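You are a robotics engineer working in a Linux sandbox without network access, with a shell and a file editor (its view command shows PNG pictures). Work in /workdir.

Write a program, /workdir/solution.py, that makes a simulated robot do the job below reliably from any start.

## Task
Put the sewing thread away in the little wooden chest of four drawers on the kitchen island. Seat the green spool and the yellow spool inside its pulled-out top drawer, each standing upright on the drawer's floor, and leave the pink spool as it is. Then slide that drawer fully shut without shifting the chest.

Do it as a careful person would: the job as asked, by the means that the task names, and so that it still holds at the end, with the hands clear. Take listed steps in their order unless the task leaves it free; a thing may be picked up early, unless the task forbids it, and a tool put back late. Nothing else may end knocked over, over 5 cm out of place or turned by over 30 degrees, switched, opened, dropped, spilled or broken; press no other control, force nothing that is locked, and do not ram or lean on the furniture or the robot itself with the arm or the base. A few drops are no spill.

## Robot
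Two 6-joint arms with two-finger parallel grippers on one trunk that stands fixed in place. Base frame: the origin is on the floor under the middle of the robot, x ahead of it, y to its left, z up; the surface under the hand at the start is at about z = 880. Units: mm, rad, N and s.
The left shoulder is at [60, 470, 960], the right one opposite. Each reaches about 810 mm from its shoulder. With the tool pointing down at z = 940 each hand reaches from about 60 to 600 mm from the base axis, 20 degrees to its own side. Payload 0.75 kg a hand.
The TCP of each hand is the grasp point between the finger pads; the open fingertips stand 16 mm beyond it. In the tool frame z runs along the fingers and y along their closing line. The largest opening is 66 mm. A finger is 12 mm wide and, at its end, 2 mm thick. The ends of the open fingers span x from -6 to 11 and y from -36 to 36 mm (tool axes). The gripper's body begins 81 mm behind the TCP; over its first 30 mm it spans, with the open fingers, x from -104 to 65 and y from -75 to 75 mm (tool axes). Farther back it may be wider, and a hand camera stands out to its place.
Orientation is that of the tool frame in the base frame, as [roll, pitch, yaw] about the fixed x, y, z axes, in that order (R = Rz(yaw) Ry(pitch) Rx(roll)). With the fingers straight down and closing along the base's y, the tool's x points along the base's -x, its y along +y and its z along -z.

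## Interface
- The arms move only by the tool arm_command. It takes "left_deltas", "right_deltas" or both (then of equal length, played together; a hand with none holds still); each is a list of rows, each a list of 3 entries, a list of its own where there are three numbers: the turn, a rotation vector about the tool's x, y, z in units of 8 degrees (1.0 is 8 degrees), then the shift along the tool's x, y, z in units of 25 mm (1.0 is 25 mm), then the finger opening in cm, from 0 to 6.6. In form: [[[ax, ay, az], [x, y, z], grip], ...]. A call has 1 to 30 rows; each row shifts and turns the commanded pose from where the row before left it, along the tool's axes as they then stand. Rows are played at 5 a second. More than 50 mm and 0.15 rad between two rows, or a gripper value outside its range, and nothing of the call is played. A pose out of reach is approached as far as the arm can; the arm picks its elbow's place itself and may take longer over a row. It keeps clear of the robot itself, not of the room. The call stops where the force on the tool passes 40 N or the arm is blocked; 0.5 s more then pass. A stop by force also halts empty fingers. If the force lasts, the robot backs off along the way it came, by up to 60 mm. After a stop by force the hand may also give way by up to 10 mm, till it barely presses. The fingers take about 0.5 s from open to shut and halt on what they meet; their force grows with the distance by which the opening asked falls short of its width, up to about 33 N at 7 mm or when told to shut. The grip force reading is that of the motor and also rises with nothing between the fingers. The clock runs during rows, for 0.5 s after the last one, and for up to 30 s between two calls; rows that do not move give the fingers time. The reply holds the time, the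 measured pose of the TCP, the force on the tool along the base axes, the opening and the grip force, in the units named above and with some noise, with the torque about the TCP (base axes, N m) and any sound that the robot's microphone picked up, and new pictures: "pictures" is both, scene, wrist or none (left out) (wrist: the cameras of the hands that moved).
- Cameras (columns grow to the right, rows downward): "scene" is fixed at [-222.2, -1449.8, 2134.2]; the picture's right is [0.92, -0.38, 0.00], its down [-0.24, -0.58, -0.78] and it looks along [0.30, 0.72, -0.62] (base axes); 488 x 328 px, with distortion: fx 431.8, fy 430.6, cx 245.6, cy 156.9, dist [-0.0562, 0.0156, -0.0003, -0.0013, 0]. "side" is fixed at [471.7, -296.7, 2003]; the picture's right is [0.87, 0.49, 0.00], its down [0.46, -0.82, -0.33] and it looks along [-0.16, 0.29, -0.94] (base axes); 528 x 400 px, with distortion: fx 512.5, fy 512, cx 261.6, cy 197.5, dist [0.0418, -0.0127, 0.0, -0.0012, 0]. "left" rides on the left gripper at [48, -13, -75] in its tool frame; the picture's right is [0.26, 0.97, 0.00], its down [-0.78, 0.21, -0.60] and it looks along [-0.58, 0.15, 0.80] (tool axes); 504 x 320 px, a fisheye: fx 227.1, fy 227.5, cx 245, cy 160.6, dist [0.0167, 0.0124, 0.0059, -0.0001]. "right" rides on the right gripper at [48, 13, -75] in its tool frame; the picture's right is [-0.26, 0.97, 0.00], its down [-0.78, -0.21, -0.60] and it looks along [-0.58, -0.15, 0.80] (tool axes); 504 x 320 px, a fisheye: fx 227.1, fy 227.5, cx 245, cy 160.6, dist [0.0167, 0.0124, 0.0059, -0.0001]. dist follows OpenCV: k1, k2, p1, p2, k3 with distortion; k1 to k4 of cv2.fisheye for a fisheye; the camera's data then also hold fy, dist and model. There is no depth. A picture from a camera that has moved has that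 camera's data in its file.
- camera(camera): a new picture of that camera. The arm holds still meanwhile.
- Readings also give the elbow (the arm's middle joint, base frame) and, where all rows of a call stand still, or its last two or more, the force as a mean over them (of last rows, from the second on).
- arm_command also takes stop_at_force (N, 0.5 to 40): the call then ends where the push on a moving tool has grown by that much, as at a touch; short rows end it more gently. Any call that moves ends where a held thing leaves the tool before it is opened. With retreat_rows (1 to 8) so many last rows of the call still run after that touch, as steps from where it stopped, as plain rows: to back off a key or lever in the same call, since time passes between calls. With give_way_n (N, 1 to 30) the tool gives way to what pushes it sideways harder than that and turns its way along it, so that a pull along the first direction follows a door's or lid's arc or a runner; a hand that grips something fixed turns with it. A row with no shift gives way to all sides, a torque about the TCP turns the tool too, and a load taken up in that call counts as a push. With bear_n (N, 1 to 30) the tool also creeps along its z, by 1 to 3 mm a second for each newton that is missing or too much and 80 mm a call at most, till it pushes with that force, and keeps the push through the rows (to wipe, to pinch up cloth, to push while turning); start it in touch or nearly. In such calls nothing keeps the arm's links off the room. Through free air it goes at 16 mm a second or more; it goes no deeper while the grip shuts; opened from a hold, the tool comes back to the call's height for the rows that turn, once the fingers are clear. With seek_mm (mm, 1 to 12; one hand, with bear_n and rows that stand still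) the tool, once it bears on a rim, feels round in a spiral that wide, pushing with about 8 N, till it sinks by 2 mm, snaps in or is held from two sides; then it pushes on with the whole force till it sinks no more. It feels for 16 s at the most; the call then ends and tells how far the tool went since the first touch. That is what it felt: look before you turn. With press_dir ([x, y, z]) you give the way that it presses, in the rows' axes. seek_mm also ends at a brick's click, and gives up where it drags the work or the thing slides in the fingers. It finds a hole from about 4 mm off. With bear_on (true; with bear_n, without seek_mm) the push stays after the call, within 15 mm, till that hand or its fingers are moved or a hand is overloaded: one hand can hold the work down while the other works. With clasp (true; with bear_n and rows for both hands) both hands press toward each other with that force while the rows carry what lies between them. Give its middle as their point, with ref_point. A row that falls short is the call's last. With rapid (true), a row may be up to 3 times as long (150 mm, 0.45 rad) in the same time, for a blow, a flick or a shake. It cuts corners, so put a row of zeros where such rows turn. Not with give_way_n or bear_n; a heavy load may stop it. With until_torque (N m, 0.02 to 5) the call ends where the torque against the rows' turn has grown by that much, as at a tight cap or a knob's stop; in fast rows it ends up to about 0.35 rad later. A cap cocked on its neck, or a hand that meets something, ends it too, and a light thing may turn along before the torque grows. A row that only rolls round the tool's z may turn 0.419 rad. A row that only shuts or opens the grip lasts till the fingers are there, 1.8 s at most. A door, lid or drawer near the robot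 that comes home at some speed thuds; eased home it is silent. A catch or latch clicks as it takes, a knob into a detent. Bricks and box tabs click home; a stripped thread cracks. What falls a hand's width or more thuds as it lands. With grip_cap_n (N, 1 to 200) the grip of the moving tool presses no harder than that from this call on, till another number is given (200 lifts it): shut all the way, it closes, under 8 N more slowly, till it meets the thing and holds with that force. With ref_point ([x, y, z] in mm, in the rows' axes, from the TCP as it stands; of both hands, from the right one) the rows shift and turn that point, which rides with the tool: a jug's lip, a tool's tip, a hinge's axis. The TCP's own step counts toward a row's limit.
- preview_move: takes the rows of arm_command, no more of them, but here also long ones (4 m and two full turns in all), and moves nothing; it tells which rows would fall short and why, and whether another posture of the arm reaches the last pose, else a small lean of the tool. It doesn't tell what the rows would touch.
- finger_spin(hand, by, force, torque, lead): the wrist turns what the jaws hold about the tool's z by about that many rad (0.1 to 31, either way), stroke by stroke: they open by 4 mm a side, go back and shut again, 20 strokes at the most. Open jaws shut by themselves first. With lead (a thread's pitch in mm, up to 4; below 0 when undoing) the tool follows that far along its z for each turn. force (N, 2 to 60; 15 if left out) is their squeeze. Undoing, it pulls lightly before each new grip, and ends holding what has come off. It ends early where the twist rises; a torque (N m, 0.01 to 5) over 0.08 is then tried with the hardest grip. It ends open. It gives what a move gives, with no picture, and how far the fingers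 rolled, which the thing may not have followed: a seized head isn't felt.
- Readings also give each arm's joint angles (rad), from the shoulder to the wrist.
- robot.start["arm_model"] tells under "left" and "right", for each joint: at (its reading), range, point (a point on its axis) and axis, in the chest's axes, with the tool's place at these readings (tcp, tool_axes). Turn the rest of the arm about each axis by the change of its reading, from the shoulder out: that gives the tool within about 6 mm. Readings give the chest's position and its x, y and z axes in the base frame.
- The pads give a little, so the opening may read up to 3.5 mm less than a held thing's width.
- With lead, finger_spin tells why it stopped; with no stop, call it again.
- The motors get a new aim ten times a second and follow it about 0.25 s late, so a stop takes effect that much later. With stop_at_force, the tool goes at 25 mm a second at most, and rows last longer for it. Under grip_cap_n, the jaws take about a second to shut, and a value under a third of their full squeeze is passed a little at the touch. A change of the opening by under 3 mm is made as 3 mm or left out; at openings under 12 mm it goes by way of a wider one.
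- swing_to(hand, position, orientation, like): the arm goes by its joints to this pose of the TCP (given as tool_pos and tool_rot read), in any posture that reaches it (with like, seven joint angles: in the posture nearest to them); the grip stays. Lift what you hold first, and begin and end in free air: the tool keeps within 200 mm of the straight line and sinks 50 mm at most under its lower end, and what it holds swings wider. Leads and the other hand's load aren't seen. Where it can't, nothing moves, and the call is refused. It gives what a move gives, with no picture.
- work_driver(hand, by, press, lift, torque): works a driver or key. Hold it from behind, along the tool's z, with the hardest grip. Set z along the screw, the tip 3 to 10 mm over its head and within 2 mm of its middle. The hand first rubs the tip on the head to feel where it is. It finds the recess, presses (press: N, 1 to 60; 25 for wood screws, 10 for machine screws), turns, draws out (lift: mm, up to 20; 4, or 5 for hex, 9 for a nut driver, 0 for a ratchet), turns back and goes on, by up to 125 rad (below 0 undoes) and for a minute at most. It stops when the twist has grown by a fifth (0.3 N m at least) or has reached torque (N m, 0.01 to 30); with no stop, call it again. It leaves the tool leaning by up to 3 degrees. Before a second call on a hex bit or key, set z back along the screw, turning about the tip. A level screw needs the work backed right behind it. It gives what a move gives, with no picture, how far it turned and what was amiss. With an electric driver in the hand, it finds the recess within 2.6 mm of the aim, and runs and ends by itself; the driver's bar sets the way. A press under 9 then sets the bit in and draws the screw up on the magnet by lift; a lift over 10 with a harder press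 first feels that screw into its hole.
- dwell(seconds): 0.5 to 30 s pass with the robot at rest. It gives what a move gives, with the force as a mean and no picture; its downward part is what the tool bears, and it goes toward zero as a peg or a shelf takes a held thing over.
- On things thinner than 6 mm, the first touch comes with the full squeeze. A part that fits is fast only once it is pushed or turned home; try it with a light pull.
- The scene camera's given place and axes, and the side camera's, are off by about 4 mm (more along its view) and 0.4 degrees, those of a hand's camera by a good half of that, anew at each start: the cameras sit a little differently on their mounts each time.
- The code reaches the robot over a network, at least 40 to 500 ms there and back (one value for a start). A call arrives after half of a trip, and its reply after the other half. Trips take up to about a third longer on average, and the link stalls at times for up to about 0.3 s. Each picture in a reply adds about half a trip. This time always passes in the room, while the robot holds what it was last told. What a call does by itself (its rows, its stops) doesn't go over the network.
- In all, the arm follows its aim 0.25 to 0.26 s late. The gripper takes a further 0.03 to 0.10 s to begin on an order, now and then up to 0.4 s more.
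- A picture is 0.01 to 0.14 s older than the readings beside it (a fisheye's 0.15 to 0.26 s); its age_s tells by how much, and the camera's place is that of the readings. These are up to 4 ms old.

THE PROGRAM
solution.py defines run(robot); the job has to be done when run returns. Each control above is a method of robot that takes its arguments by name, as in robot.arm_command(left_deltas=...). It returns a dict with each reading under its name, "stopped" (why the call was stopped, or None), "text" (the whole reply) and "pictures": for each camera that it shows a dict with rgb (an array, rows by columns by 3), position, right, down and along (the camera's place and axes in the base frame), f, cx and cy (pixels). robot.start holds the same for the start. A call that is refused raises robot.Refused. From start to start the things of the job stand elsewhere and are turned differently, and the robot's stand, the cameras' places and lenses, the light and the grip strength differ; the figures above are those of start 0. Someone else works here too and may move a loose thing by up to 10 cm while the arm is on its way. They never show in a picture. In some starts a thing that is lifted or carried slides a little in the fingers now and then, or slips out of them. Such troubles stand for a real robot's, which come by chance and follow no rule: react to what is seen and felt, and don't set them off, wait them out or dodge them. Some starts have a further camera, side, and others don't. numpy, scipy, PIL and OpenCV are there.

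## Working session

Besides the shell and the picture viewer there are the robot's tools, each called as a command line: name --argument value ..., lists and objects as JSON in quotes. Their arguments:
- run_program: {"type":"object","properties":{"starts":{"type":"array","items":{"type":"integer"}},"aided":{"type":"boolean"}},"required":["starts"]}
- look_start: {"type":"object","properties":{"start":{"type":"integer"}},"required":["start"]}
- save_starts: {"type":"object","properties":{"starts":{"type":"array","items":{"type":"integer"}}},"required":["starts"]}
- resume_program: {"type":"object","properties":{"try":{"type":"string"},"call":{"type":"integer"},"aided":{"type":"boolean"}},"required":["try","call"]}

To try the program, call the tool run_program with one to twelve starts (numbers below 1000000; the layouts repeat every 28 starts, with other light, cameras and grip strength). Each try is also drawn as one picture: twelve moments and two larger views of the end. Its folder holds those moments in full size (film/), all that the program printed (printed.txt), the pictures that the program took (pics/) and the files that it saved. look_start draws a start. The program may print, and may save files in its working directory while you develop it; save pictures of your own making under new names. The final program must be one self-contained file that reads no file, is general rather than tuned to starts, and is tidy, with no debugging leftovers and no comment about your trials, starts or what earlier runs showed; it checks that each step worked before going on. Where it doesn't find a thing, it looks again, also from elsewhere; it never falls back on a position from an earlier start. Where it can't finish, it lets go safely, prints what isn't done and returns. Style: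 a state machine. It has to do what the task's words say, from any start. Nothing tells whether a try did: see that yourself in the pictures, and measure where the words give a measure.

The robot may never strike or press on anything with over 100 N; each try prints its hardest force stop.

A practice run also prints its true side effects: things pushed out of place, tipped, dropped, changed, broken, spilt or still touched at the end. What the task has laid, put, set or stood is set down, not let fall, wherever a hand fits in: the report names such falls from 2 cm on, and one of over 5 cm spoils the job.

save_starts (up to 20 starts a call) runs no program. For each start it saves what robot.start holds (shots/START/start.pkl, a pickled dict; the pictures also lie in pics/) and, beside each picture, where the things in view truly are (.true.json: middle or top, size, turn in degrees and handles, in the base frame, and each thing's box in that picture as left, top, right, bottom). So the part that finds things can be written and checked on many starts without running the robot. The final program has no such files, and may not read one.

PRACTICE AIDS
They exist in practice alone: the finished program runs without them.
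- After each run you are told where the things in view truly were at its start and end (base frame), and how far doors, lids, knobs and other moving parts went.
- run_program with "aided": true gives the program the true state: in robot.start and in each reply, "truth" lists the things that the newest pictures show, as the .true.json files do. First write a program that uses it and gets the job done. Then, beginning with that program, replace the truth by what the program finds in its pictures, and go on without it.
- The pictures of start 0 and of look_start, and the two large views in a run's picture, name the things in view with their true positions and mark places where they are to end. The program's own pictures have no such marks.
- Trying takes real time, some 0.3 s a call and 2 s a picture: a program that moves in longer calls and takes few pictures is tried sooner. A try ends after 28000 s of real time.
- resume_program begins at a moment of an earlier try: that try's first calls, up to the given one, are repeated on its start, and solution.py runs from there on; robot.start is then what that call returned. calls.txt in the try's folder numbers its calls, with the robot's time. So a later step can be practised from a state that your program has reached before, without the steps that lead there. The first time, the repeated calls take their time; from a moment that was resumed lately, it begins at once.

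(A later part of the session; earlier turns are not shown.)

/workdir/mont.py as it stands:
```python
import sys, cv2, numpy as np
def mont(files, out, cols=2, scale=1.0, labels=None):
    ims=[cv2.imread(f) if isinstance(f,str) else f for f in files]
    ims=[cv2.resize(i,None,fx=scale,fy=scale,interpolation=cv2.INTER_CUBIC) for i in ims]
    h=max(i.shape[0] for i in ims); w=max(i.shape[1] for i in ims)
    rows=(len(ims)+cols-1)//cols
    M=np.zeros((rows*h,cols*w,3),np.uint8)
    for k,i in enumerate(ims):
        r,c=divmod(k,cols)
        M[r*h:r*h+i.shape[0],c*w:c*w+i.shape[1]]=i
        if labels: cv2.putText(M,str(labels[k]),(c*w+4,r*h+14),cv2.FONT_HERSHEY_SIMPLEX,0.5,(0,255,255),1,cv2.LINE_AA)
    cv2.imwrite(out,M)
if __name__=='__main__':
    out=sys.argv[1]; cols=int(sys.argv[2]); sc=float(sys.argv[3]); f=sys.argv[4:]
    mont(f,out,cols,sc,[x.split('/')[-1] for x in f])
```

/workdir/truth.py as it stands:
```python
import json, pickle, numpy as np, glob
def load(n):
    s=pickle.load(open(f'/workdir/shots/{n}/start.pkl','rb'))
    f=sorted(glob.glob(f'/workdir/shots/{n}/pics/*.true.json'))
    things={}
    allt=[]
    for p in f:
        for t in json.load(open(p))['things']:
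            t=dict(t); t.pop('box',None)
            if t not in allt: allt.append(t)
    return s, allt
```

View /workdir/v/a.png

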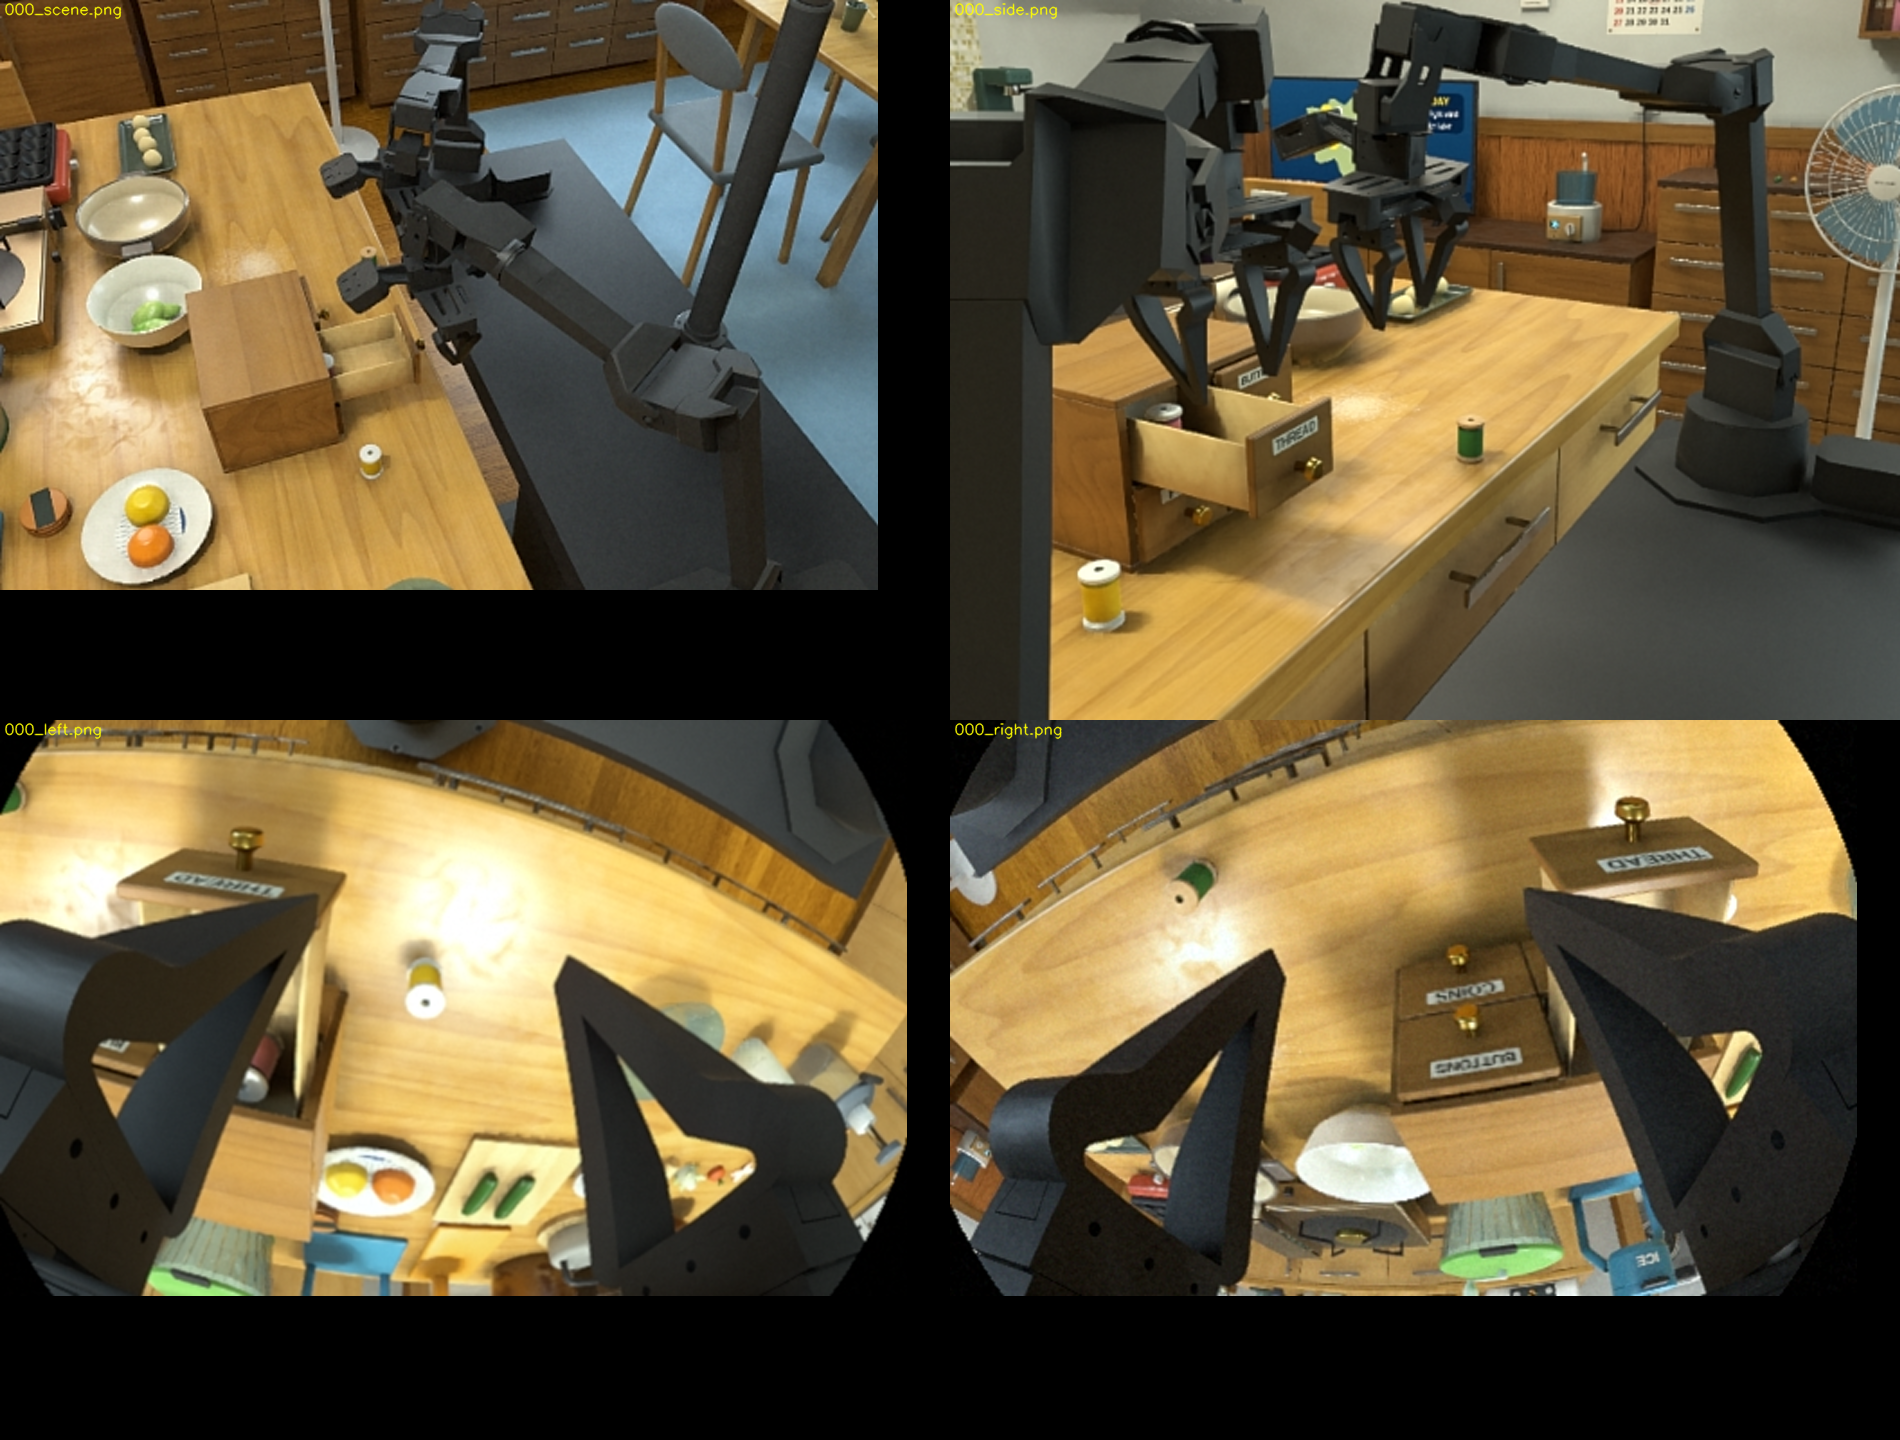

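View /workdir/v/b.png

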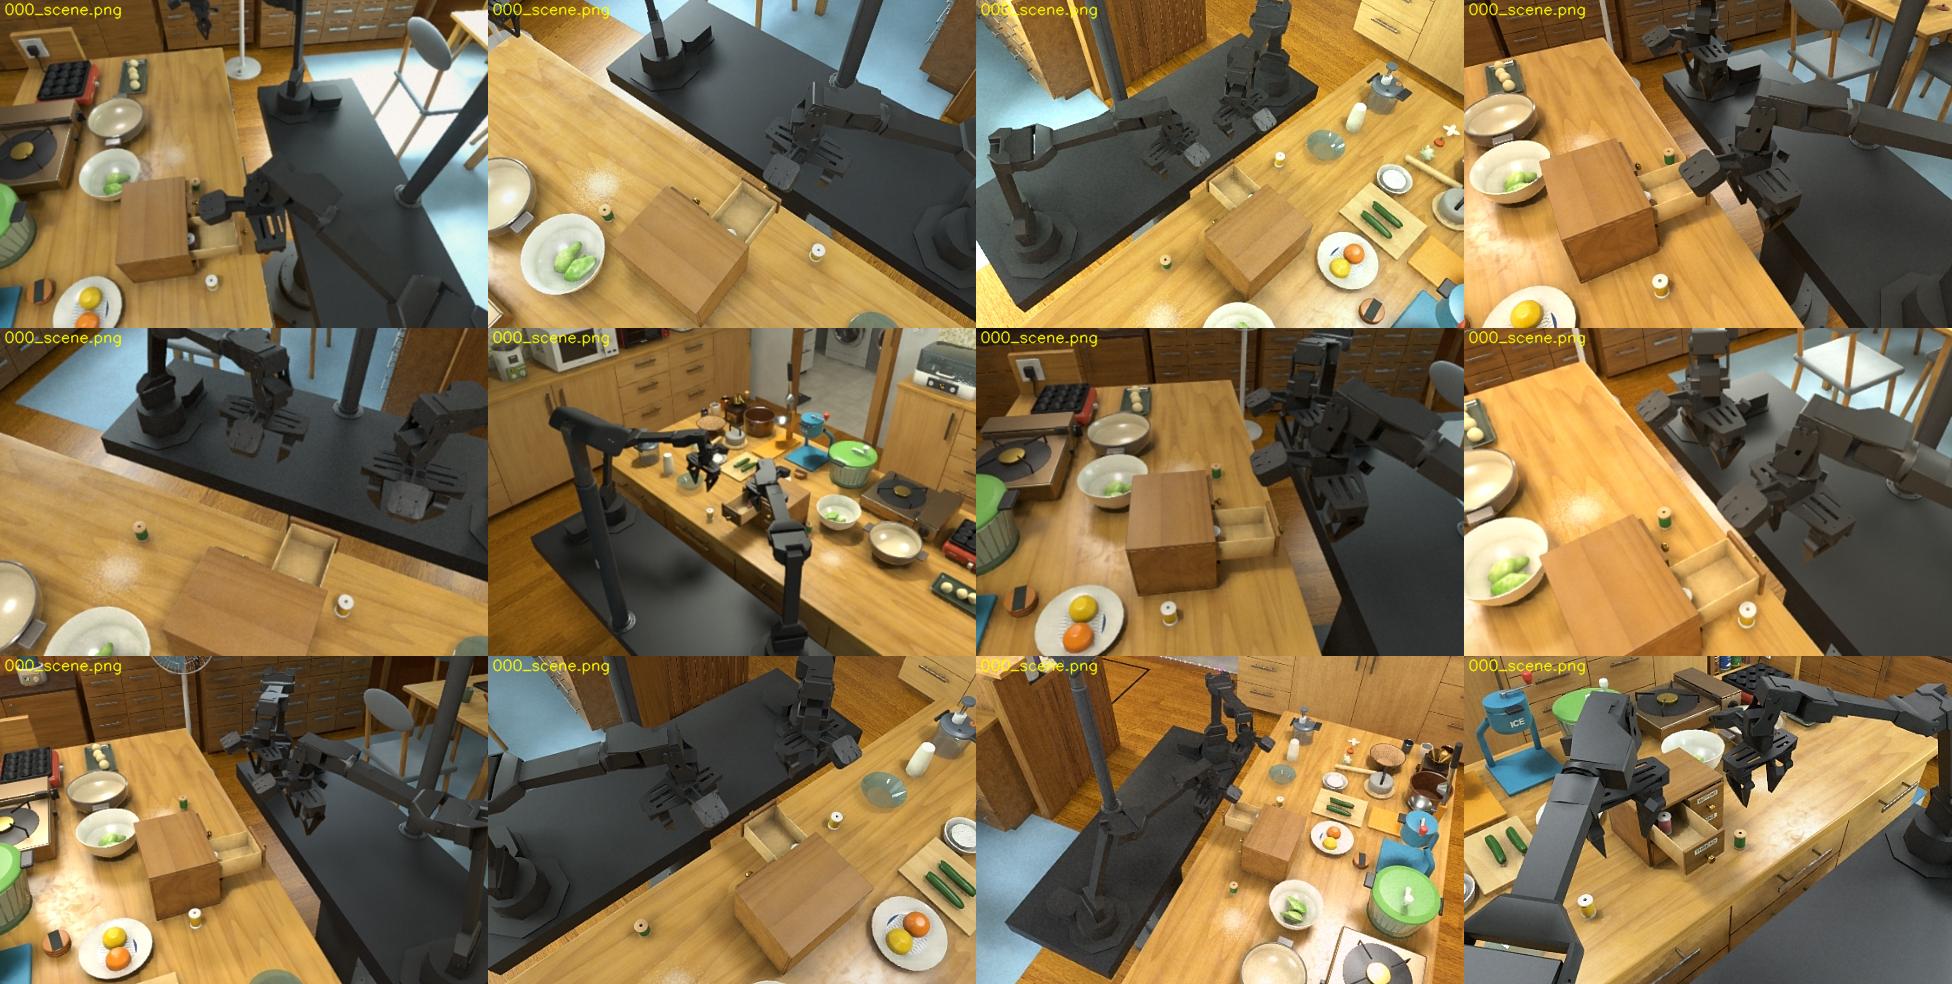

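View /workdir/v/c.png

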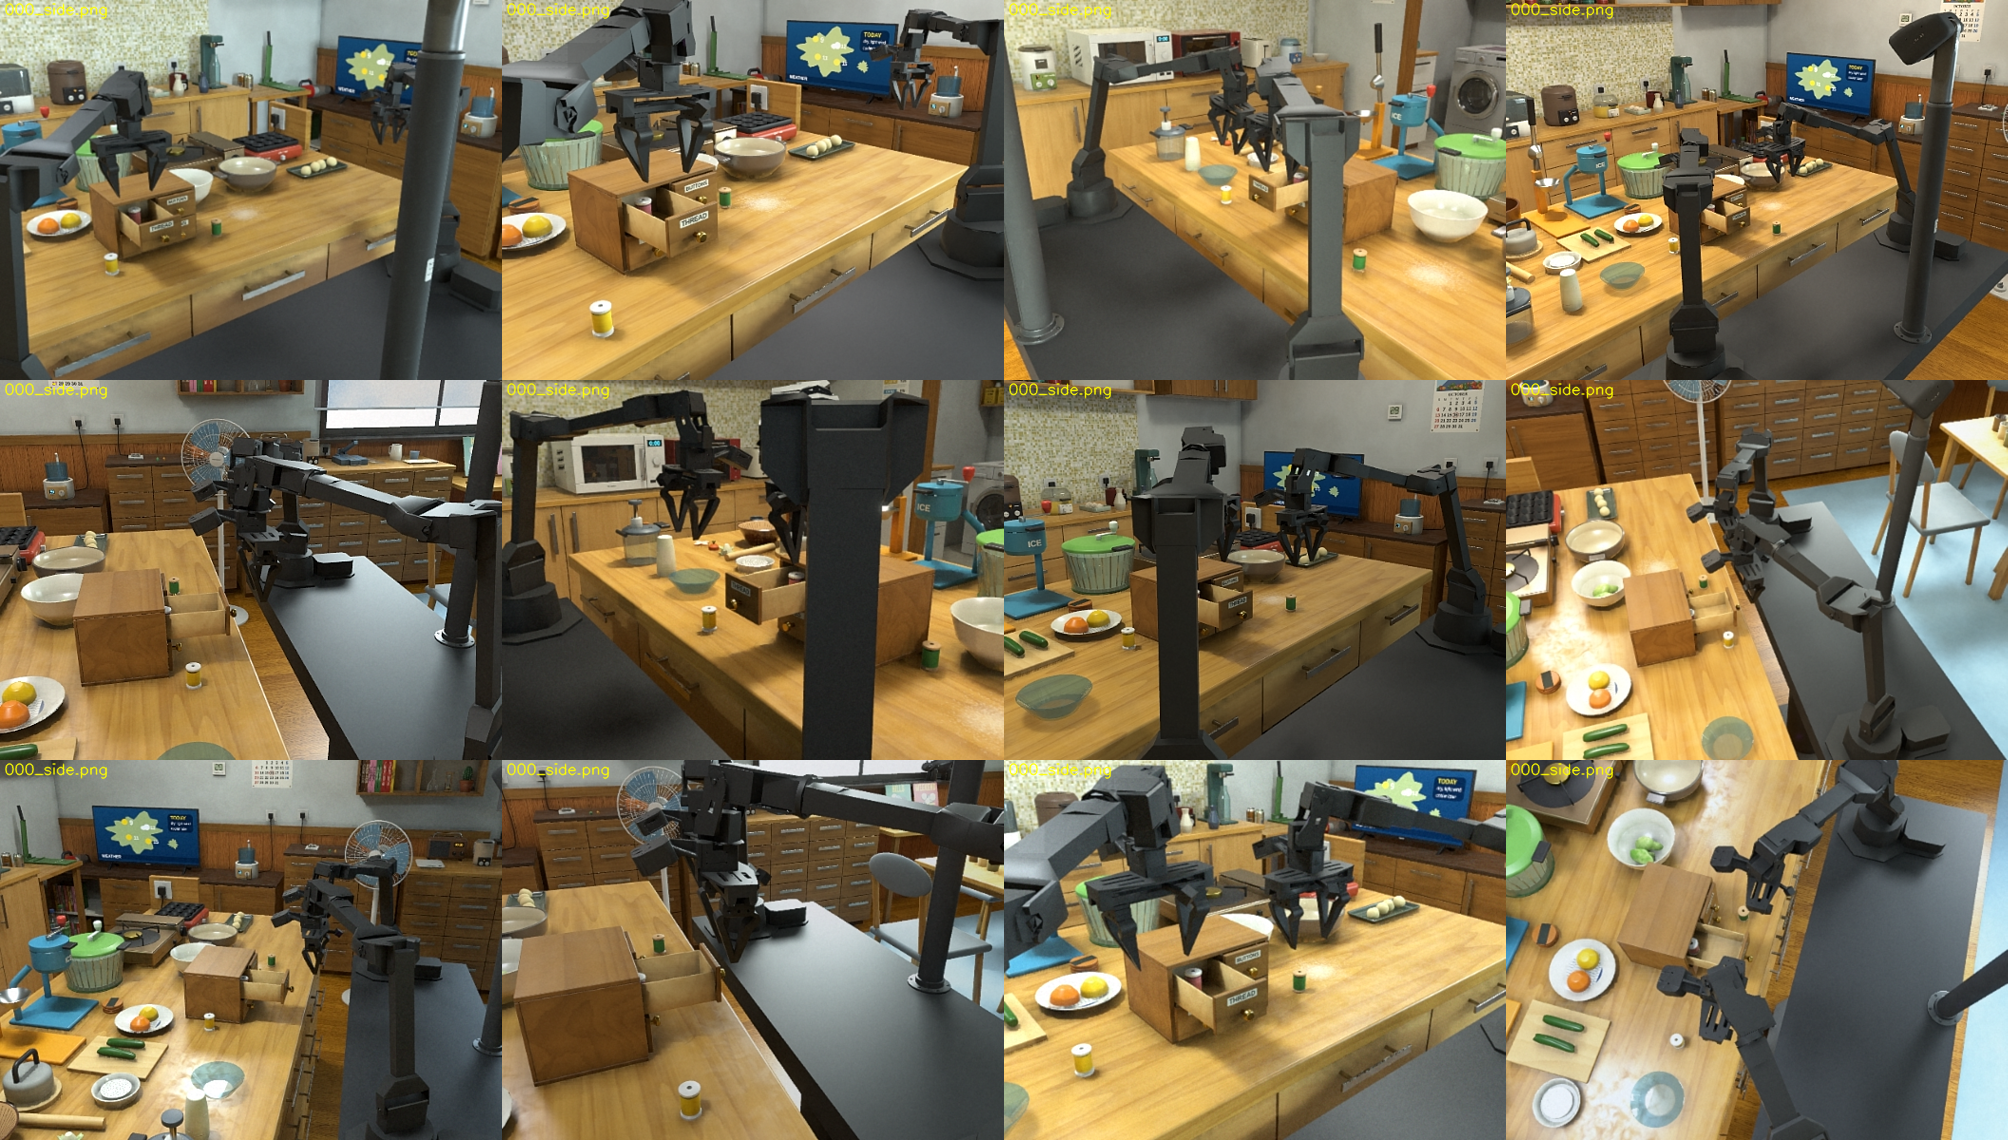

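```bash
cd /workdir; python3 -m pip list 2>/dev/null | head -40; which gcc g++ cc; python3 -c "
from truth import *
for n in range(40):
    s,T=load(n)
    p=s['pictures']
    print(n,[(k,p[k]['rgb'].shape[:2],p[k]['f'],p[k]['cx'],p[k]['cy']) for k in p if k in ('left','right')], p['left']['dist'], p['left']['model'])
" | head -12
python3 -c "
from truth import *
for n in range(28):
    s,T=load(n)
    c=[t for t in T if 'chest' in t['name']][0]['centre']
    print(n,c[:2],[(t['name'],t['centre'][0]-c[0],t['centre'][1]-c[1]) for t in T if 'centre' in t and 'drawer' not in t['name'] and 'spool' not in t['name'] and 'chest' not in t['name'] and 'dumpl' not in t['name']])
" | cut -c1-250
```

```text
0 [('right', (320, 504), 227.1, 245.0, 160.6), ('left', (320, 504), 227.1, 245.0, 160.6)] [ 0.0167  0.0124  0.0059 -0.0001] fisheye
1 [('right', (320, 504), 227.1, 245.0, 160.6), ('left', (320, 504), 227.1, 245.0, 160.6)] [ 0.0167  0.0124  0.0059 -0.0001] fisheye
2 [('right', (320, 504), 227.1, 245.0, 160.6), ('left', (320, 504), 227.1, 245.0, 160.6)] [ 0.0167  0.0124  0.0059 -0.0001] fisheye
3 [('right', (320, 504), 227.1, 245.0, 160.6), ('left', (320, 504), 227.1, 245.0, 160.6)] [ 0.0167  0.0124  0.0059 -0.0001] fisheye
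4 [('right', (320, 504), 227.1, 245.0, 160.6), ('left', (320, 504), 227.1, 245.0, 160.6)] [ 0.0167  0.0124  0.0059 -0.0001] fisheye
5 [('right', (320, 504), 227.1, 245.0, 160.6), ('left', (320, 504), 227.1, 245.0, 160.6)] [ 0.0167  0.0124  0.0059 -0.0001] fisheye
6 [('right', (320, 504), 227.1, 245.0, 160.6), ('left', (320, 504), 227.1, 245.0, 160.6)] [ 0.0167  0.0124  0.0059 -0.0001] fisheye
7 [('right', (320, 504), 227.1, 245.0, 160.6), ('left', (320, 504), 227.1, 245.0, 160.6)] [ 0.0167  0.0124  0.0059 -0.0001] fisheye
8 [('right', (320, 504), 227.1, 245.0, 160.6), ('left', (320, 504), 227.1, 245.0, 160.6)] [ 0.0167  0.0124  0.0059 -0.0001] fisheye
9 [('right', (320, 504), 227.1, 245.0, 160.6), ('left', (320, 504), 227.1, 245.0, 160.6)] [ 0.0167  0.0124  0.0059 -0.0001] fisheye
10 [('right', (320, 504), 227.1, 245.0, 160.6), ('left', (320, 504), 227.1, 245.0, 160.6)] [ 0.0167  0.0124  0.0059 -0.0001] fisheye
11 [('right', (320, 504), 227.1, 245.0, 160.6), ('left', (320, 504), 227.1, 245.0, 160.6)] [ 0.0167  0.0124  0.0059 -0.0001] fisheye
0 [500.0, -50.0] [('ice dish', -100.0, 400.0), ('oblong plate', 130.0, -730.0)]
1 [500.0, -50.0] [('ice dish', -100.0, 400.0), ('lettuce heart', 144.0, -177.0), ('noodle bowl', 145.0, -200.0), ('yuzu half', 180.0, 132.0), ('mandarin half', 180.0, 188.0)]
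2 [550.0, 50.0] [('oblong plate', 130.0, -730.0), ('ice dish', -100.0, 400.0)]
3 [500.0, 0.0] [('oblong plate', 130.0, -730.0), ('ice dish', -100.0, 400.0)]
4 [500.0, -50.0] [('ice dish', -100.0, 400.0), ('lettuce heart', 144.0, -177.0), ('yuzu half', 180.0, 132.0), ('noodle bowl', 145.0, -200.0), ('mandarin half', 180.0, 188.0)]
5 [550.0, 0.0] [('ice dish', -100.0, 400.0), ('white radish piece', -100.0, 550.0), ('pickling cucumber', 171.0, 298.0), ('mandarin half', 180.0, 188.0), ('pickling cucumber', 171.0, 344.0)]
6 [550.0, 0.0] [('ice dish', -100.0, 400.0), ('white radish piece', -100.0, 550.0)]
7 [500.0, -50.0] [('ice dish', -100.0, 400.0), ('noodle bowl', 145.0, -200.0), ('lettuce heart', 144.0, -177.0), ('lettuce heart', 144.0, -212.0), ('white radish piece', -100.0, 550.0)]
8 [550.0, 0.0] [('ice dish', -100.0, 400.0)]
9 [500.0, 0.0] [('button', -7.0, -50.0), ('ice dish', -100.0, 400.0), ('noodle bowl', 145.0, -200.0), ('lettuce heart', 144.0, -177.0), ('lettuce heart', 144.0, -212.0)]
10 [550.0, 0.0] [('ice dish', -100.0, 400.0)]
11 [500.0, 0.0] [('ice dish', -100.0, 400.0), ('mandarin half', 180.0, 188.0), ('yuzu half', 180.0, 132.0), ('small plate', 180.0, 160.0), ('pickling cucumber', 171.0, 299.0)]
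12 [500.0, 0.0] [('ice dish', -100.0, 400.0), ('lettuce heart', 144.0, -177.0), ('noodle bowl', 145.0, -200.0), ('white radish piece', -100.0, 550.0), ('mandarin half', 180.0, 188.0)]
13 [500.0, 0.0] [('button', -7.0, -50.0), ('ice dish', -100.0, 400.0), ('white radish piece', -100.0, 550.0), ('lettuce heart', 144.0, -177.0), ('noodle bowl', 145.0, -200.0)]
14 [500.0, -50.0] [('ice dish', -100.0, 400.0), ('lettuce heart', 144.0, -177.0), ('noodle bowl', 145.0, -200.0)]
15 [500.0, 50.0] [('button', -7.0, -50.0), ('ice dish', -100.0, 400.0), ('noodle bowl', 145.0, -200.0), ('lettuce heart', 144.0, -212.0), ('yuzu half', 180.0, 132.0)]
16 [500.0, -50.0] [('ice dish', -100.0, 400.0), ('noodle bowl', 145.0, -200.0), ('lettuce heart', 144.0, -177.0), ('lettuce heart', 144.0, -212.0)]
17 [500.0, -50.0] [('ice dish', -100.0, 400.0), ('white radish piece', -100.0, 550.0)]
18 [500.0, 0.0] [('oblong plate', 130.0, -730.0), ('ice dish', -100.0, 400.0)]
19 [500.0, 50.0] [('ice dish', -100.0, 400.0), ('noodle bowl', 145.0, -200.0), ('lettuce heart', 144.0, -177.0), ('yuzu half', 180.0, 132.0), ('lettuce heart', 144.0, -212.0), ('mandarin half', 180.0, 188.0)]
20 [500.0, 0.0] [('button', -7.0, -50.0), ('ice dish', -100.0, 400.0), ('white radish piece', -100.0, 550.0), ('noodle bowl', 145.0, -200.0), ('lettuce heart', 144.0, -177.0)]
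21 [500.0, 0.0] [('ice dish', -100.0, 400.0), ('oblong plate', 130.0, -730.0)]
22 [550.0, 0.0] [('ice dish', -100.0, 400.0), ('white radish piece', -100.0, 550.0)]
23 [500.0, -50.0] [('ice dish', -100.0, 400.0), ('noodle bowl', 145.0, -200.0)]
24 [550.0, 50.0] [('ice dish', -100.0, 400.0), ('oblong plate', 130.0, -730.0)]
25 [500.0, 50.0] [('ice dish', -100.0, 400.0), ('white radish piece', -100.0, 550.0), ('pickling cucumber', 171.0, 298.0), ('clay hot pot', 155.0, -440.0), ('mandarin half', 180.0, 188.0)]
26 [500.0, 0.0] [('button', -7.0, -50.0), ('ice dish', -100.0, 400.0), ('mandarin half', 180.0, 188.0), ('yuzu half', 180.0, 132.0), ('white radish piece', -100.0, 550.0)]
27 [500.0, 0.0] [('button', -7.0, -50.0), ('ice dish', -100.0, 400.0), ('yuzu half', 180.0, 132.0), ('mandarin half', 180.0, 188.0), ('small plate', 180.0, 160.0)]which: no gcc in (/usr/local/sbin:/usr/local/bin:/usr/sbin:/usr/bin:/sbin:/bin)
which: no g++ in (/usr/local/sbin:/usr/local/bin:/usr/sbin:/usr/bin:/sbin:/bin)
which: no cc in (/usr/local/sbin:/usr/local/bin:/usr/sbin:/usr/bin:/sbin:/bin)
```

```bash
cd /workdir; mkdir -p dev; cat > dev/base.py <<'E'
import numpy as np, pickle, cv2, time
from scipy.spatial.transform import Rotation as Rot
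np.set_printoptions(precision=2, suppress=True, linewidth=160)
def rx(a): return Rot.from_rotvec([a,0,0]).as_matrix()
def ry(a): return Rot.from_rotvec([0,a,0]).as_matrix()
def rz(a): return Rot.from_rotvec([0,0,a]).as_matrix()
def pose(R,p):
    T=np.eye(4); T[:3,:3]=R; T[:3,3]=p; return T
def inv(T): return pose(T[:3,:3].T, -T[:3,:3].T@T[:3,3])
def rpy(R): return Rot.from_matrix(R).as_euler('xyz')
def rv(R): return Rot.from_matrix(R).as_rotvec()
def ex(v): return Rot.from_rotvec(v).as_matrix()
def tool(r,h): return pose(Rot.from_euler('xyz',r[h+'_tool_rot']).as_matrix(), r[h+'_tool_pos'])
D=np.radians
def orient(az,tilt,roll=0):
    """tool leaning so that its fingers point toward azimuth az; roll about its own z"""
    return rz(D(az))@ry(np.pi-D(tilt))@rz(D(roll))
SGN={'left':np.array([-1,1,1,1,-1,1,-1]),'right':np.ones(7)}
SH={'left':np.array([60,470,960.]),'right':np.array([60,-470,960.])}
L1,L2,L3,OFF=305.85,300.,200.,np.arctan2(59.55,300)
def fk(h,q):
    q=np.array(q)*SGN[h]
    R=rz(q[0]); e=SH[h]+R@ry(q[1]+OFF)@[0,0,L1]
    R=R@ry(q[1]+q[3]); w=e+R@[0,0,L2]
    R=R@rz(q[4])@ry(q[5])@rz(q[6])
    return pose(R,w+R@[0,0,L3])
def ik(h,T):
    w=T[:3,3]-L3*T[:3,2]-SH[h]; d=np.linalg.norm(w)
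    if d>L1+L2: return None
    q0=np.arctan2(w[1],w[0]); a=np.arctan2(np.hypot(w[0],w[1]),w[2])
    b=np.arccos((L1**2+d*d-L2**2)/(2*L1*d)); c=np.arccos((L2**2+d*d-L1**2)/(2*L2*d))
    q1=a-b-OFF; q3=a+c-q1
    M=(rz(q0)@ry(q1+q3)).T@T[:3,:3]
    q5=np.arccos(M[2,2]); q4=np.arctan2(M[1,2],M[0,2]); q6=np.arctan2(M[2,1],-M[2,0])
    return np.array([q0,q1,0,q3,q4,q5,q6])*SGN[h]
def rows_to(A,B,grip,step=25,ang=0.12,n=None):
    v=rv(A[:3,:3].T@B[:3,:3]); d=B[:3,3]-A[:3,3]
    n=n or max(1,int(np.ceil(max(np.linalg.norm(d)/step,np.linalg.norm(v)/ang))))
    out=[]
    for i in range(n):
        R=A[:3,:3]@ex(v*i/n)
        out.append([list(v/n/D(8)),list(R.T@d/n/25),grip/10])
    return out
class Log:
    def __init__(s,robot): s.robot=robot; s.r=robot.start; s.log=[('start',{},robot.start)]; s.grip={'left':66,'right':66}
    def call(s,name,tag='',**kw):
        r=getattr(s.robot,name)(**kw); s.log.append((tag or name,kw,r))
        if 'left_tool_pos' in r: s.r=r
        if r.get('stopped'): print('STOP',name,r['stopped'])
        return r
    def move(s,h,B,grip=None,step=25,tag='',pictures='none',hold=0,**kw):
        if grip is not None: s.grip[h]=grip
        rows=rows_to(tool(s.r,h),B,s.grip[h],step)+[[[0,0,0],[0,0,0],s.grip[h]/10]]*hold
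        while rows:
            r=s.call('arm_command',tag,**{h+'_deltas':rows[:30]},pictures=pictures if len(rows)<=30 else 'none',**kw); rows=rows[30:]
            if r['stopped']: break
        return r
    def err(s,h,B):
        A=tool(s.r,h); return np.r_[A[:3,3]-B[:3,3],np.degrees(rv(A[:3,:3]@B[:3,:3].T))]
    def save(s,name='log.pkl'): pickle.dump(s.log,open(name,'wb'))
E
cat > dev/ex1.py <<'E'
def run(robot):
    L=Log(robot)
    tr=robot.start['truth']
    print(type(tr), str(tr)[:300])
    things=tr if isinstance(tr,list) else tr['things']
    c=np.array([t for t in things if 'chest' in t['name']][0]['centre'])
    o=np.array([c[0]-80,c[1],880])
    try:
        for h in ('left','right'):
            print(h,'fk err',fk(h,L.r[h+'_joint angles'])[:3,3]-L.r[h+'_tool_pos'], ik(h,tool(L.r,h)))
        for k in range(2):
            r=L.call('arm_command',left_deltas=[[[0,0,0],[0,0,0],6.6]],pictures='none'); print(r['left_tool_pos'],r['time'])
        print(r['text'])
        B=pose(orient(30,10),[300,-330,1130]); L.move('right',B); print(L.err('right',B))
        views=[('left',(-130,50,200),-20,10,0),('left',(-130,50,200),-40,25,0),('left',(-150,80,180),0,15,0),('left',(-170,120,130),-30,30,0),
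               ('left',(-80,60,190),-55,25,0),('left',(-80,60,170),-55,25,-45),('left',(-60,220,170),-60,15,0),('left',(-60,220,90),-70,35,0),('left',(-60,250,200),-30,0,0),
               ('left',(-120,350,230),-40,5,0),
               ('right',(-140,-150,200),40,15,0),('right',(-150,-60,180),30,20,0),('right',(-170,-80,110),30,30,0),('right',(-80,20,190),55,40,0),('right',(-100,-250,210),45,5,0)]
        for h,p,az,tilt,roll in views:
            B=pose(orient(az,tilt,roll),o+p)
            print(h,p,az,tilt,roll,'ik',ik(h,B))
            if ik(h,B) is None: continue
            L.move(h,B,hold=1); e1=L.err(h,B); t1=L.r['time']
            L.move(h,B,hold=1); e2=L.err(h,B)
            r=L.call('camera',camera=h)
            print('   ',e1,e2,L.err(h,B),L.r[h+'_ft_force'],t1,L.r['time'])
        print(r['text'], r.keys())
    finally:
        L.save()
E
cat dev/base.py dev/ex1.py > solution.py
```

```text
(no output)
```

run_program --starts '[1]' --aided true

```text
start 1: the program ran to its end; ended at 60 s after 48 calls; force stops 0; side effects: none; picture: runs/003_start1/film.png
truly, at the start (base frame, mm): thread spool middle [288.0, -275.0, 901.0], turned -162.0 degrees; thread drawer top [381.0, 0.0, 959.0], turned -90.0 degrees; thread spool middle [390.0, 113.0, 901.0], turned 25.0 degrees; thread drawer middle [357.0, 0.0, 976.0], slid to 112.0 (shut 0.0, open 112.0); thread spool middle [421.0, 8.0, 981.0], turned -180.0 degrees; buttons drawer middle [469.0, -100.0, 976.0], slid to 0.0 (shut 0.0, open 112.0); coins drawer middle [469.0, -100.0, 911.0], slid to 0.0 (shut 0.0, open 112.0); pegs drawer middle [469.0, 0.0, 911.0], slid to 0.0 (shut 0.0, open 112.0); little sewing chest middle [500.0, -50.0, 953.0], turned -90.0 degrees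; ice dish middle [400.0, 350.0, 898.0], turned 90.0 degrees; seasoning top drawer middle [388.0, 170.0, 729.0], slid to 0.0 (shut 0.0, open 276.0); tableware top drawer middle [390.0, -270.0, 748.0], slid to 0.0 (shut 0.0, open 276.0); lettuce heart middle [644.0, -227.0, 898.0], turned 83.0 degrees; noodle bowl middle [645.0, -250.0, 921.0], turned 90.0 degrees; yuzu half middle [680.0, 82.0, 902.0], turned 90.0 degrees; mandarin half middle [680.0, 138.0, 902.0], turned 90.0 degrees
truly, at the end (base frame, mm): thread spool middle [288.0, -275.0, 901.0], turned -162.0 degrees; thread drawer top [381.0, 0.0, 959.0], turned -90.0 degrees; thread spool middle [390.0, 113.0, 901.0], turned 25.0 degrees; thread drawer middle [357.0, 0.0, 976.0], slid to 112.0 (shut 0.0, open 112.0); ice dish middle [400.0, 350.0, 898.0], turned 90.0 degrees; buttons drawer middle [469.0, -100.0, 976.0], slid to 0.0 (shut 0.0, open 112.0); white radish piece middle [400.0, 500.0, 930.0], turned 90.0 degrees; coins drawer middle [469.0, -100.0, 911.0], slid to 0.0 (shut 0.0, open 112.0); little sewing chest middle [500.0, -50.0, 953.0], turned -90.0 degrees; thread spool middle [421.0, 8.0, 981.0], turned -180.0 degrees; tableware top drawer middle [390.0, -270.0, 748.0], slid to 0.0 (shut 0.0, open 276.0); noodle bowl middle [645.0, -250.0, 921.0], turned 90.0 degrees; lettuce heart middle [644.0, -262.0, 899.0], turned 89.0 degrees; lettuce heart middle [644.0, -227.0, 898.0], turned 83.0 degrees; pegs drawer middle [469.0, 0.0, 911.0], slid to 0.0 (shut 0.0, open 112.0); vacuum keeper lid middle [402.0, 650.0, 975.0], turned to -0.0 degrees (shut 0.0, open 100.0)
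truly, parts that move: thread drawer slides from 0 (shut) to 112 (open) mm: 112 at the start, 112 to 112 on the way, 112 at the end; buttons drawer slides from 0 (shut) to 112 (open) mm: 0 at the start, 0 to 0 on the way, 0 at the end; coins drawer slides from 0 (shut) to 112 (open) mm: 0 at the start, 0 to 0 on the way, 0 at the end; pegs drawer slides from 0 (shut) to 112 (open) mm: 0 at the start, 0 to 0 on the way, 0 at the end; seasoning top drawer slides from 0 (shut) to 276 (open) mm: 0 at the start, 0 to 0 on the way, 0 at the end; tableware top drawer slides from 0 (shut) to 276 (open) mm: 0 at the start, 0 to 0 on the way, 0 at the end; vacuum keeper lid turns from 0 (shut) to 100 (open) degrees: -0 at the start, -0 to -0 on the way, -0 at the end
 25 0 ik [ 1.04  0.34  0.    1.14 -0.03  1.23  0.08]
    [-2.9   2.8   8.7  -1.04 -0.37 -0.52] [-0.6  -0.2   0.3  -0.09  0.16 -0.3 ] [-0.6  -0.2   0.3  -0.09  0.16 -0.3 ] [-9.8, 17.4, -9.1] 20.7 21.9
left (-80, 60, 170) -55 25 -45 ik [ 1.04  0.33  0.    1.21 -0.04  1.16  0.87]
    [ 1.4  -1.    2.9   0.05 -0.04  0.01] [ 0.9   0.1  -3.4   0.35  0.21  0.15] [ 0.9   0.1  -3.4   0.35  0.21  0.15] [5.5, -8.7, 7.6] 24.6 25.8
left (-60, 220, 170) -60 15 0 ik [ 0.75  0.05  0.    1.56  0.08  1.28 -0.31]
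    [ 0.7  -2.2  -8.1   0.13  0.56  0.27] [-0.6   1.5  -4.8   0.2   0.66 -0.15] [-0.6   1.5  -4.8   0.2   0.66 -0.15] [1.9, -3.3, -6.3] 28.8 29.9
left (-60, 220, 90) -70 35 0 ik [ 0.64 -0.02  0.    2.03  0.53  0.68 -0.93]
    [ 0.4  -1.    6.3  -0.17 -0.39 -0.4 ] [ 0.6   0.1   4.   -0.7  -0.43 -0.04] [ 0.6   0.1   4.   -0.7  -0.43 -0.04] [7.7, -6.8, 3.6] 32.1 33.3
left (-60, 250, 200) -30 0 0 ik [ 0.73  0.16  0.    1.31 -0.    1.68  0.21]
    [-2.6   2.8   3.2  -0.36 -0.45  0.63] [ 0.8   0.1  -0.1   0.24 -0.    0.4 ] [ 0.8   0.1  -0.1   0.24 -0.    0.4 ] [-11.5, 12.0, -10.1] 36.2 37.4
left (-120, 350, 230) -40 5 0 ik [ 0.61 -0.26  0.    1.68  0.01  1.63 -0.09]
    [ 2.6  -2.7  -3.8   0.63  0.69 -0.2 ] [ 0.5   0.1   0.   -0.15  0.14 -0.16] [ 0.5   0.1   0.   -0.15  0.14 -0.16] [9.7, -8.7, 8.2] 39.7 40.9
right (-140, -150, 200) 40 15 0 ik [ 0.92 -0.2   0.    1.75 -0.06  1.34  0.23]
    [-1.8  -3.2   3.7   0.24 -0.42  0.17] [-0.9  -0.3  -1.6  -0.18 -0.01 -0.13] [-0.9  -0.3  -1.6  -0.18 -0.01 -0.13] [-5.6, -7.8, -4.9] 43.4 44.6
right (-150, -60, 180) 30 20 0 ik [ 1.14 -0.    0.    1.61 -0.21  1.25  0.65]
    [ 1.2   0.1   0.6  -0.28  0.11 -0.18] [ 1.1   2.9   1.3   0.27 -0.3   0.15] [ 1.1   2.9   1.3   0.27 -0.3   0.15] [1.6, 3.4, 6.3] 46.7 47.9
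right (-170, -80, 110) 30 30 0 ik [ 1.23 -0.11  0.    2.03 -0.44  0.86  0.93]
    [ 0.8   1.6  -8.6  -1.29  0.48 -0.21] [ 0.    0.1  -0.9   0.03 -0.21  0.18] [ 0.    0.1  -0.9   0.03 -0.21  0.18] [4.7, 10.3, -0.9] 50.1 51.2
right (-80, 20, 190) 55 40 0 ik [ 1.02  0.12  0.    1.55 -0.05  0.78  0.08]
    [-3.5  -4.9   9.8   1.24 -0.31  0.03] [ 1.4  -0.3   0.5  -0.1  -0.12 -0.04] [ 1.4  -0.3   0.5  -0.1  -0.12 -0.04] [-7.1, -13.2, -6.5] 54.0 55.2
right (-100, -250, 210) 45 5 0 ik [ 0.57 -0.21  0.    1.71  0.02  1.56 -0.22]
    [ 4.    5.5  -4.2   0.42  0.84 -0.14] [ 0.6  -1.   -0.2  -0.28 -0.01  0.11] [ 0.6  -1.   -0.2  -0.28 -0.01  0.11] [12.5, 6.5, 5.5] 58.7 59.9
taken dict_keys(['stopped', 'text', 'taken', 'truth', 'pictures'])
```

```bash
cd /workdir; ls runs/003_start1 runs/003_start1/pics | head -80; head -45 runs/003_start1/printed.txt | cut -c1-250; python3 mont.py v/a.png 4 1 $(ls runs/003_start1/pics/*.png | grep -v 000_)
```

```text
runs/003_start1:
calls.txt
film
film.png
log.pkl
pics
printed.txt
solution.py

runs/003_start1/pics:
000_left.json
000_left.png
000_right.json
000_right.png
000_scene.json
000_scene.png
000_side.json
000_side.png
007_left.json
007_left.png
010_left.json
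010_left.png
014_left.json
014_left.png
017_left.json
017_left.png
021_left.json
021_left.png
025_left.json
025_left.png
028_left.json
028_left.png
032_left.json
032_left.png
036_left.json
036_left.png
039_left.json
039_left.png
043_right.json
043_right.png
046_right.json
046_right.png
050_right.json
050_right.png
054_right.json
054_right.png
057_right.json
057_right.png
<class 'list'> [{'name': 'thread spool', 'centre': [288.0, -275.0, 901.0], 'size': [28.0, 28.0, 43.0], 'yaw': -162.0, 'tilt': 0, 'foot_top_z': [880.0, 923.0]}, {'name': 'thread drawer', 'top': [381.0, 0.0, 959.0], 'size': [78.0, 138.0], 'yaw': -90.0}
left fk err [-0.24  0.06  0.06] [ 1.06  0.33  0.    1.04 -0.    1.79  1.06]
right fk err [ 0.08 -0.4  -0.  ] [1.05 0.21 0.   1.2  0.   1.73 1.04]
[278.1, 82.8, 1085.4] 0.9
[278.1, 82.9, 1085.3] 1.8
time: 1.8
left_tool_pos: [278.1, 82.9, 1085.3]
left_tool_rot: [3.131, -0.005, 3.141]
left_ft_force: [4.8, -7.9, 5.5]
left_mean force: [4.09, -7.58, 6.02]
left_ft_torque: [0.34, 0.13, 0.0]
left_opening: 65.9
left_finger_force: 0.1
left_joint angles: [1.058, 0.326, 0.0, 1.042, 0.0, 1.784, 1.056]
left_elbow: [135.0, 337.1, 1225.1]
right_tool_pos: [268.4, -109.7, 1086.6]
right_tool_rot: [-3.133, -0.005, -3.138]
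right_ft_force: [-1.3, -3.7, -2.1]
right_mean force: [-1.63, -3.86, -3.12]
right_ft_torque: [0.27, 0.01, 0.01]
right_opening: 65.9
right_finger_force: 0.0
right_joint angles: [1.045, 0.215, 0.0, 1.204, 0.002, 1.735, 1.04]
right_elbow: [120.9, -365.1, 1241.0]
left joints allow a turn about the tool's z of: [4.014, -1.92]
chest position: [0.0, 0.1, 959.9]
chest axes: [[1.0, 0.0, 0.0], [0.0, 1.0, 0.0], [0.0, 0.0, 1.0]]
[ 1.5   1.   -1.8   0.06  0.86  0.08]
left (-130, 50, 200) -20 10 0 ik [ 1.16  0.59  0.    0.64 -0.13  1.79  0.78]
    [-0.2   2.7   3.1  -0.32  0.21  0.31] [ 0.4  -0.9   0.6  -0.22 -0.01  0.11] [ 0.4  -0.9   0.6  -0.22 -0.01  0.11] [-10.1, 26.8, -14.9] 6.4 7.5
left (-130, 50, 200) -40 25 0 ik [ 1.19  0.31  0.    1.14 -0.21  1.3   0.51]
    [  1.3   -3.5  -15.1    1.72   0.37  -0.23] [-1.1  -1.1  -0.9   0.19  0.09 -0.27] [-1.1  -1.1  -0.9   0.19  0.09 -0.27] [4.9, -12.9, 2.0] 9.7 10.9
left (-150, 80, 180) 0 15 0 ik [ 1.23  0.39  0.    1.05 -0.25  1.61  1.2 ]
    [-0.8   4.9  14.9  -1.52 -0.82 -0.04] [ 0.5   0.9   1.3   0.03 -0.18  0.1 ] [ 0.5   0.9   1.3   0.03 -0.18  0.1 ] [-4.6, 15.8, -6.7] 13.6 14.8
left (-170, 120, 130) -30 30 0 ik [ 1.28  0.05  0.    1.77 -0.43  0.97  0.94]
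    [  0.9   -4.3  -10.5    1.15   0.64   0.84] [-1.3  -0.1   0.8  -0.17 -0.13 -0.33] [-1.3  -0.1   0.8  -0.17 -0.13 -0.33] [4.8, -15.6, 2.6] 17.1 18.3
left (-80, 60, 190) -55 25 0 ik [ 1.04  0.34  0.    1.14 -0.03  1.23  0.08]
    [-2.9   2.8   8.7  -1.04 -0.37 -0.52] [-0.6  -0.2   0.3  -0.09  0.16 -0.3 ] [-0.6  -0.2   0.3  -0.09  0.16 -0.3 ] [-9.8, 17.4, -9.1] 20.7 21.9
left (-80, 60, 170) -55 25 -45 ik [ 1.04  0.33  0.    1.21 -0.04  1.16  0.87]
    [ 1.4  -1.    2.9   0.05 -0.04  0.01] [ 0.9   0.1  -3.4   0.35  0.21  0.15] [ 0.9   0.1  -3.4   0.35  0.21  0.15] [5.5, -8.7, 7.6] 24.6 25.8
left (-60, 220, 170) -60 15 0 ik [ 0.75  0.05  0.    1.56  0.08  1.28 -0.31]
    [ 0.7  -2.2  -8.1   0.13  0.56  0.27] [-0.6   1.5  -4.8   0.2   0.66 -0.15] [-0.6   1.5  -4.8   0.2   0.66 -0.15] [1.9, -3.3, -6.3] 28.8 29.9
left (-60, 220, 90) -70 35 0 ik [ 0.64 -0.02  0.    2.03  0.53  0.68 -0.93]
    [ 0.4  -1.    6.3  -0.17 -0.39 -0.4 ] [ 0.6   0.1   4.   -0.7  -0.43 -0.04] [ 0.6   0.1   4.   -0.7  -0.43 -0.04] [7.7, -6.8, 3.6] 32.1 33.3
left (-60, 250, 200) -30 0 0 ik [ 0.73  0.16  0.    1.31 -0.    1.68  0.21]
```

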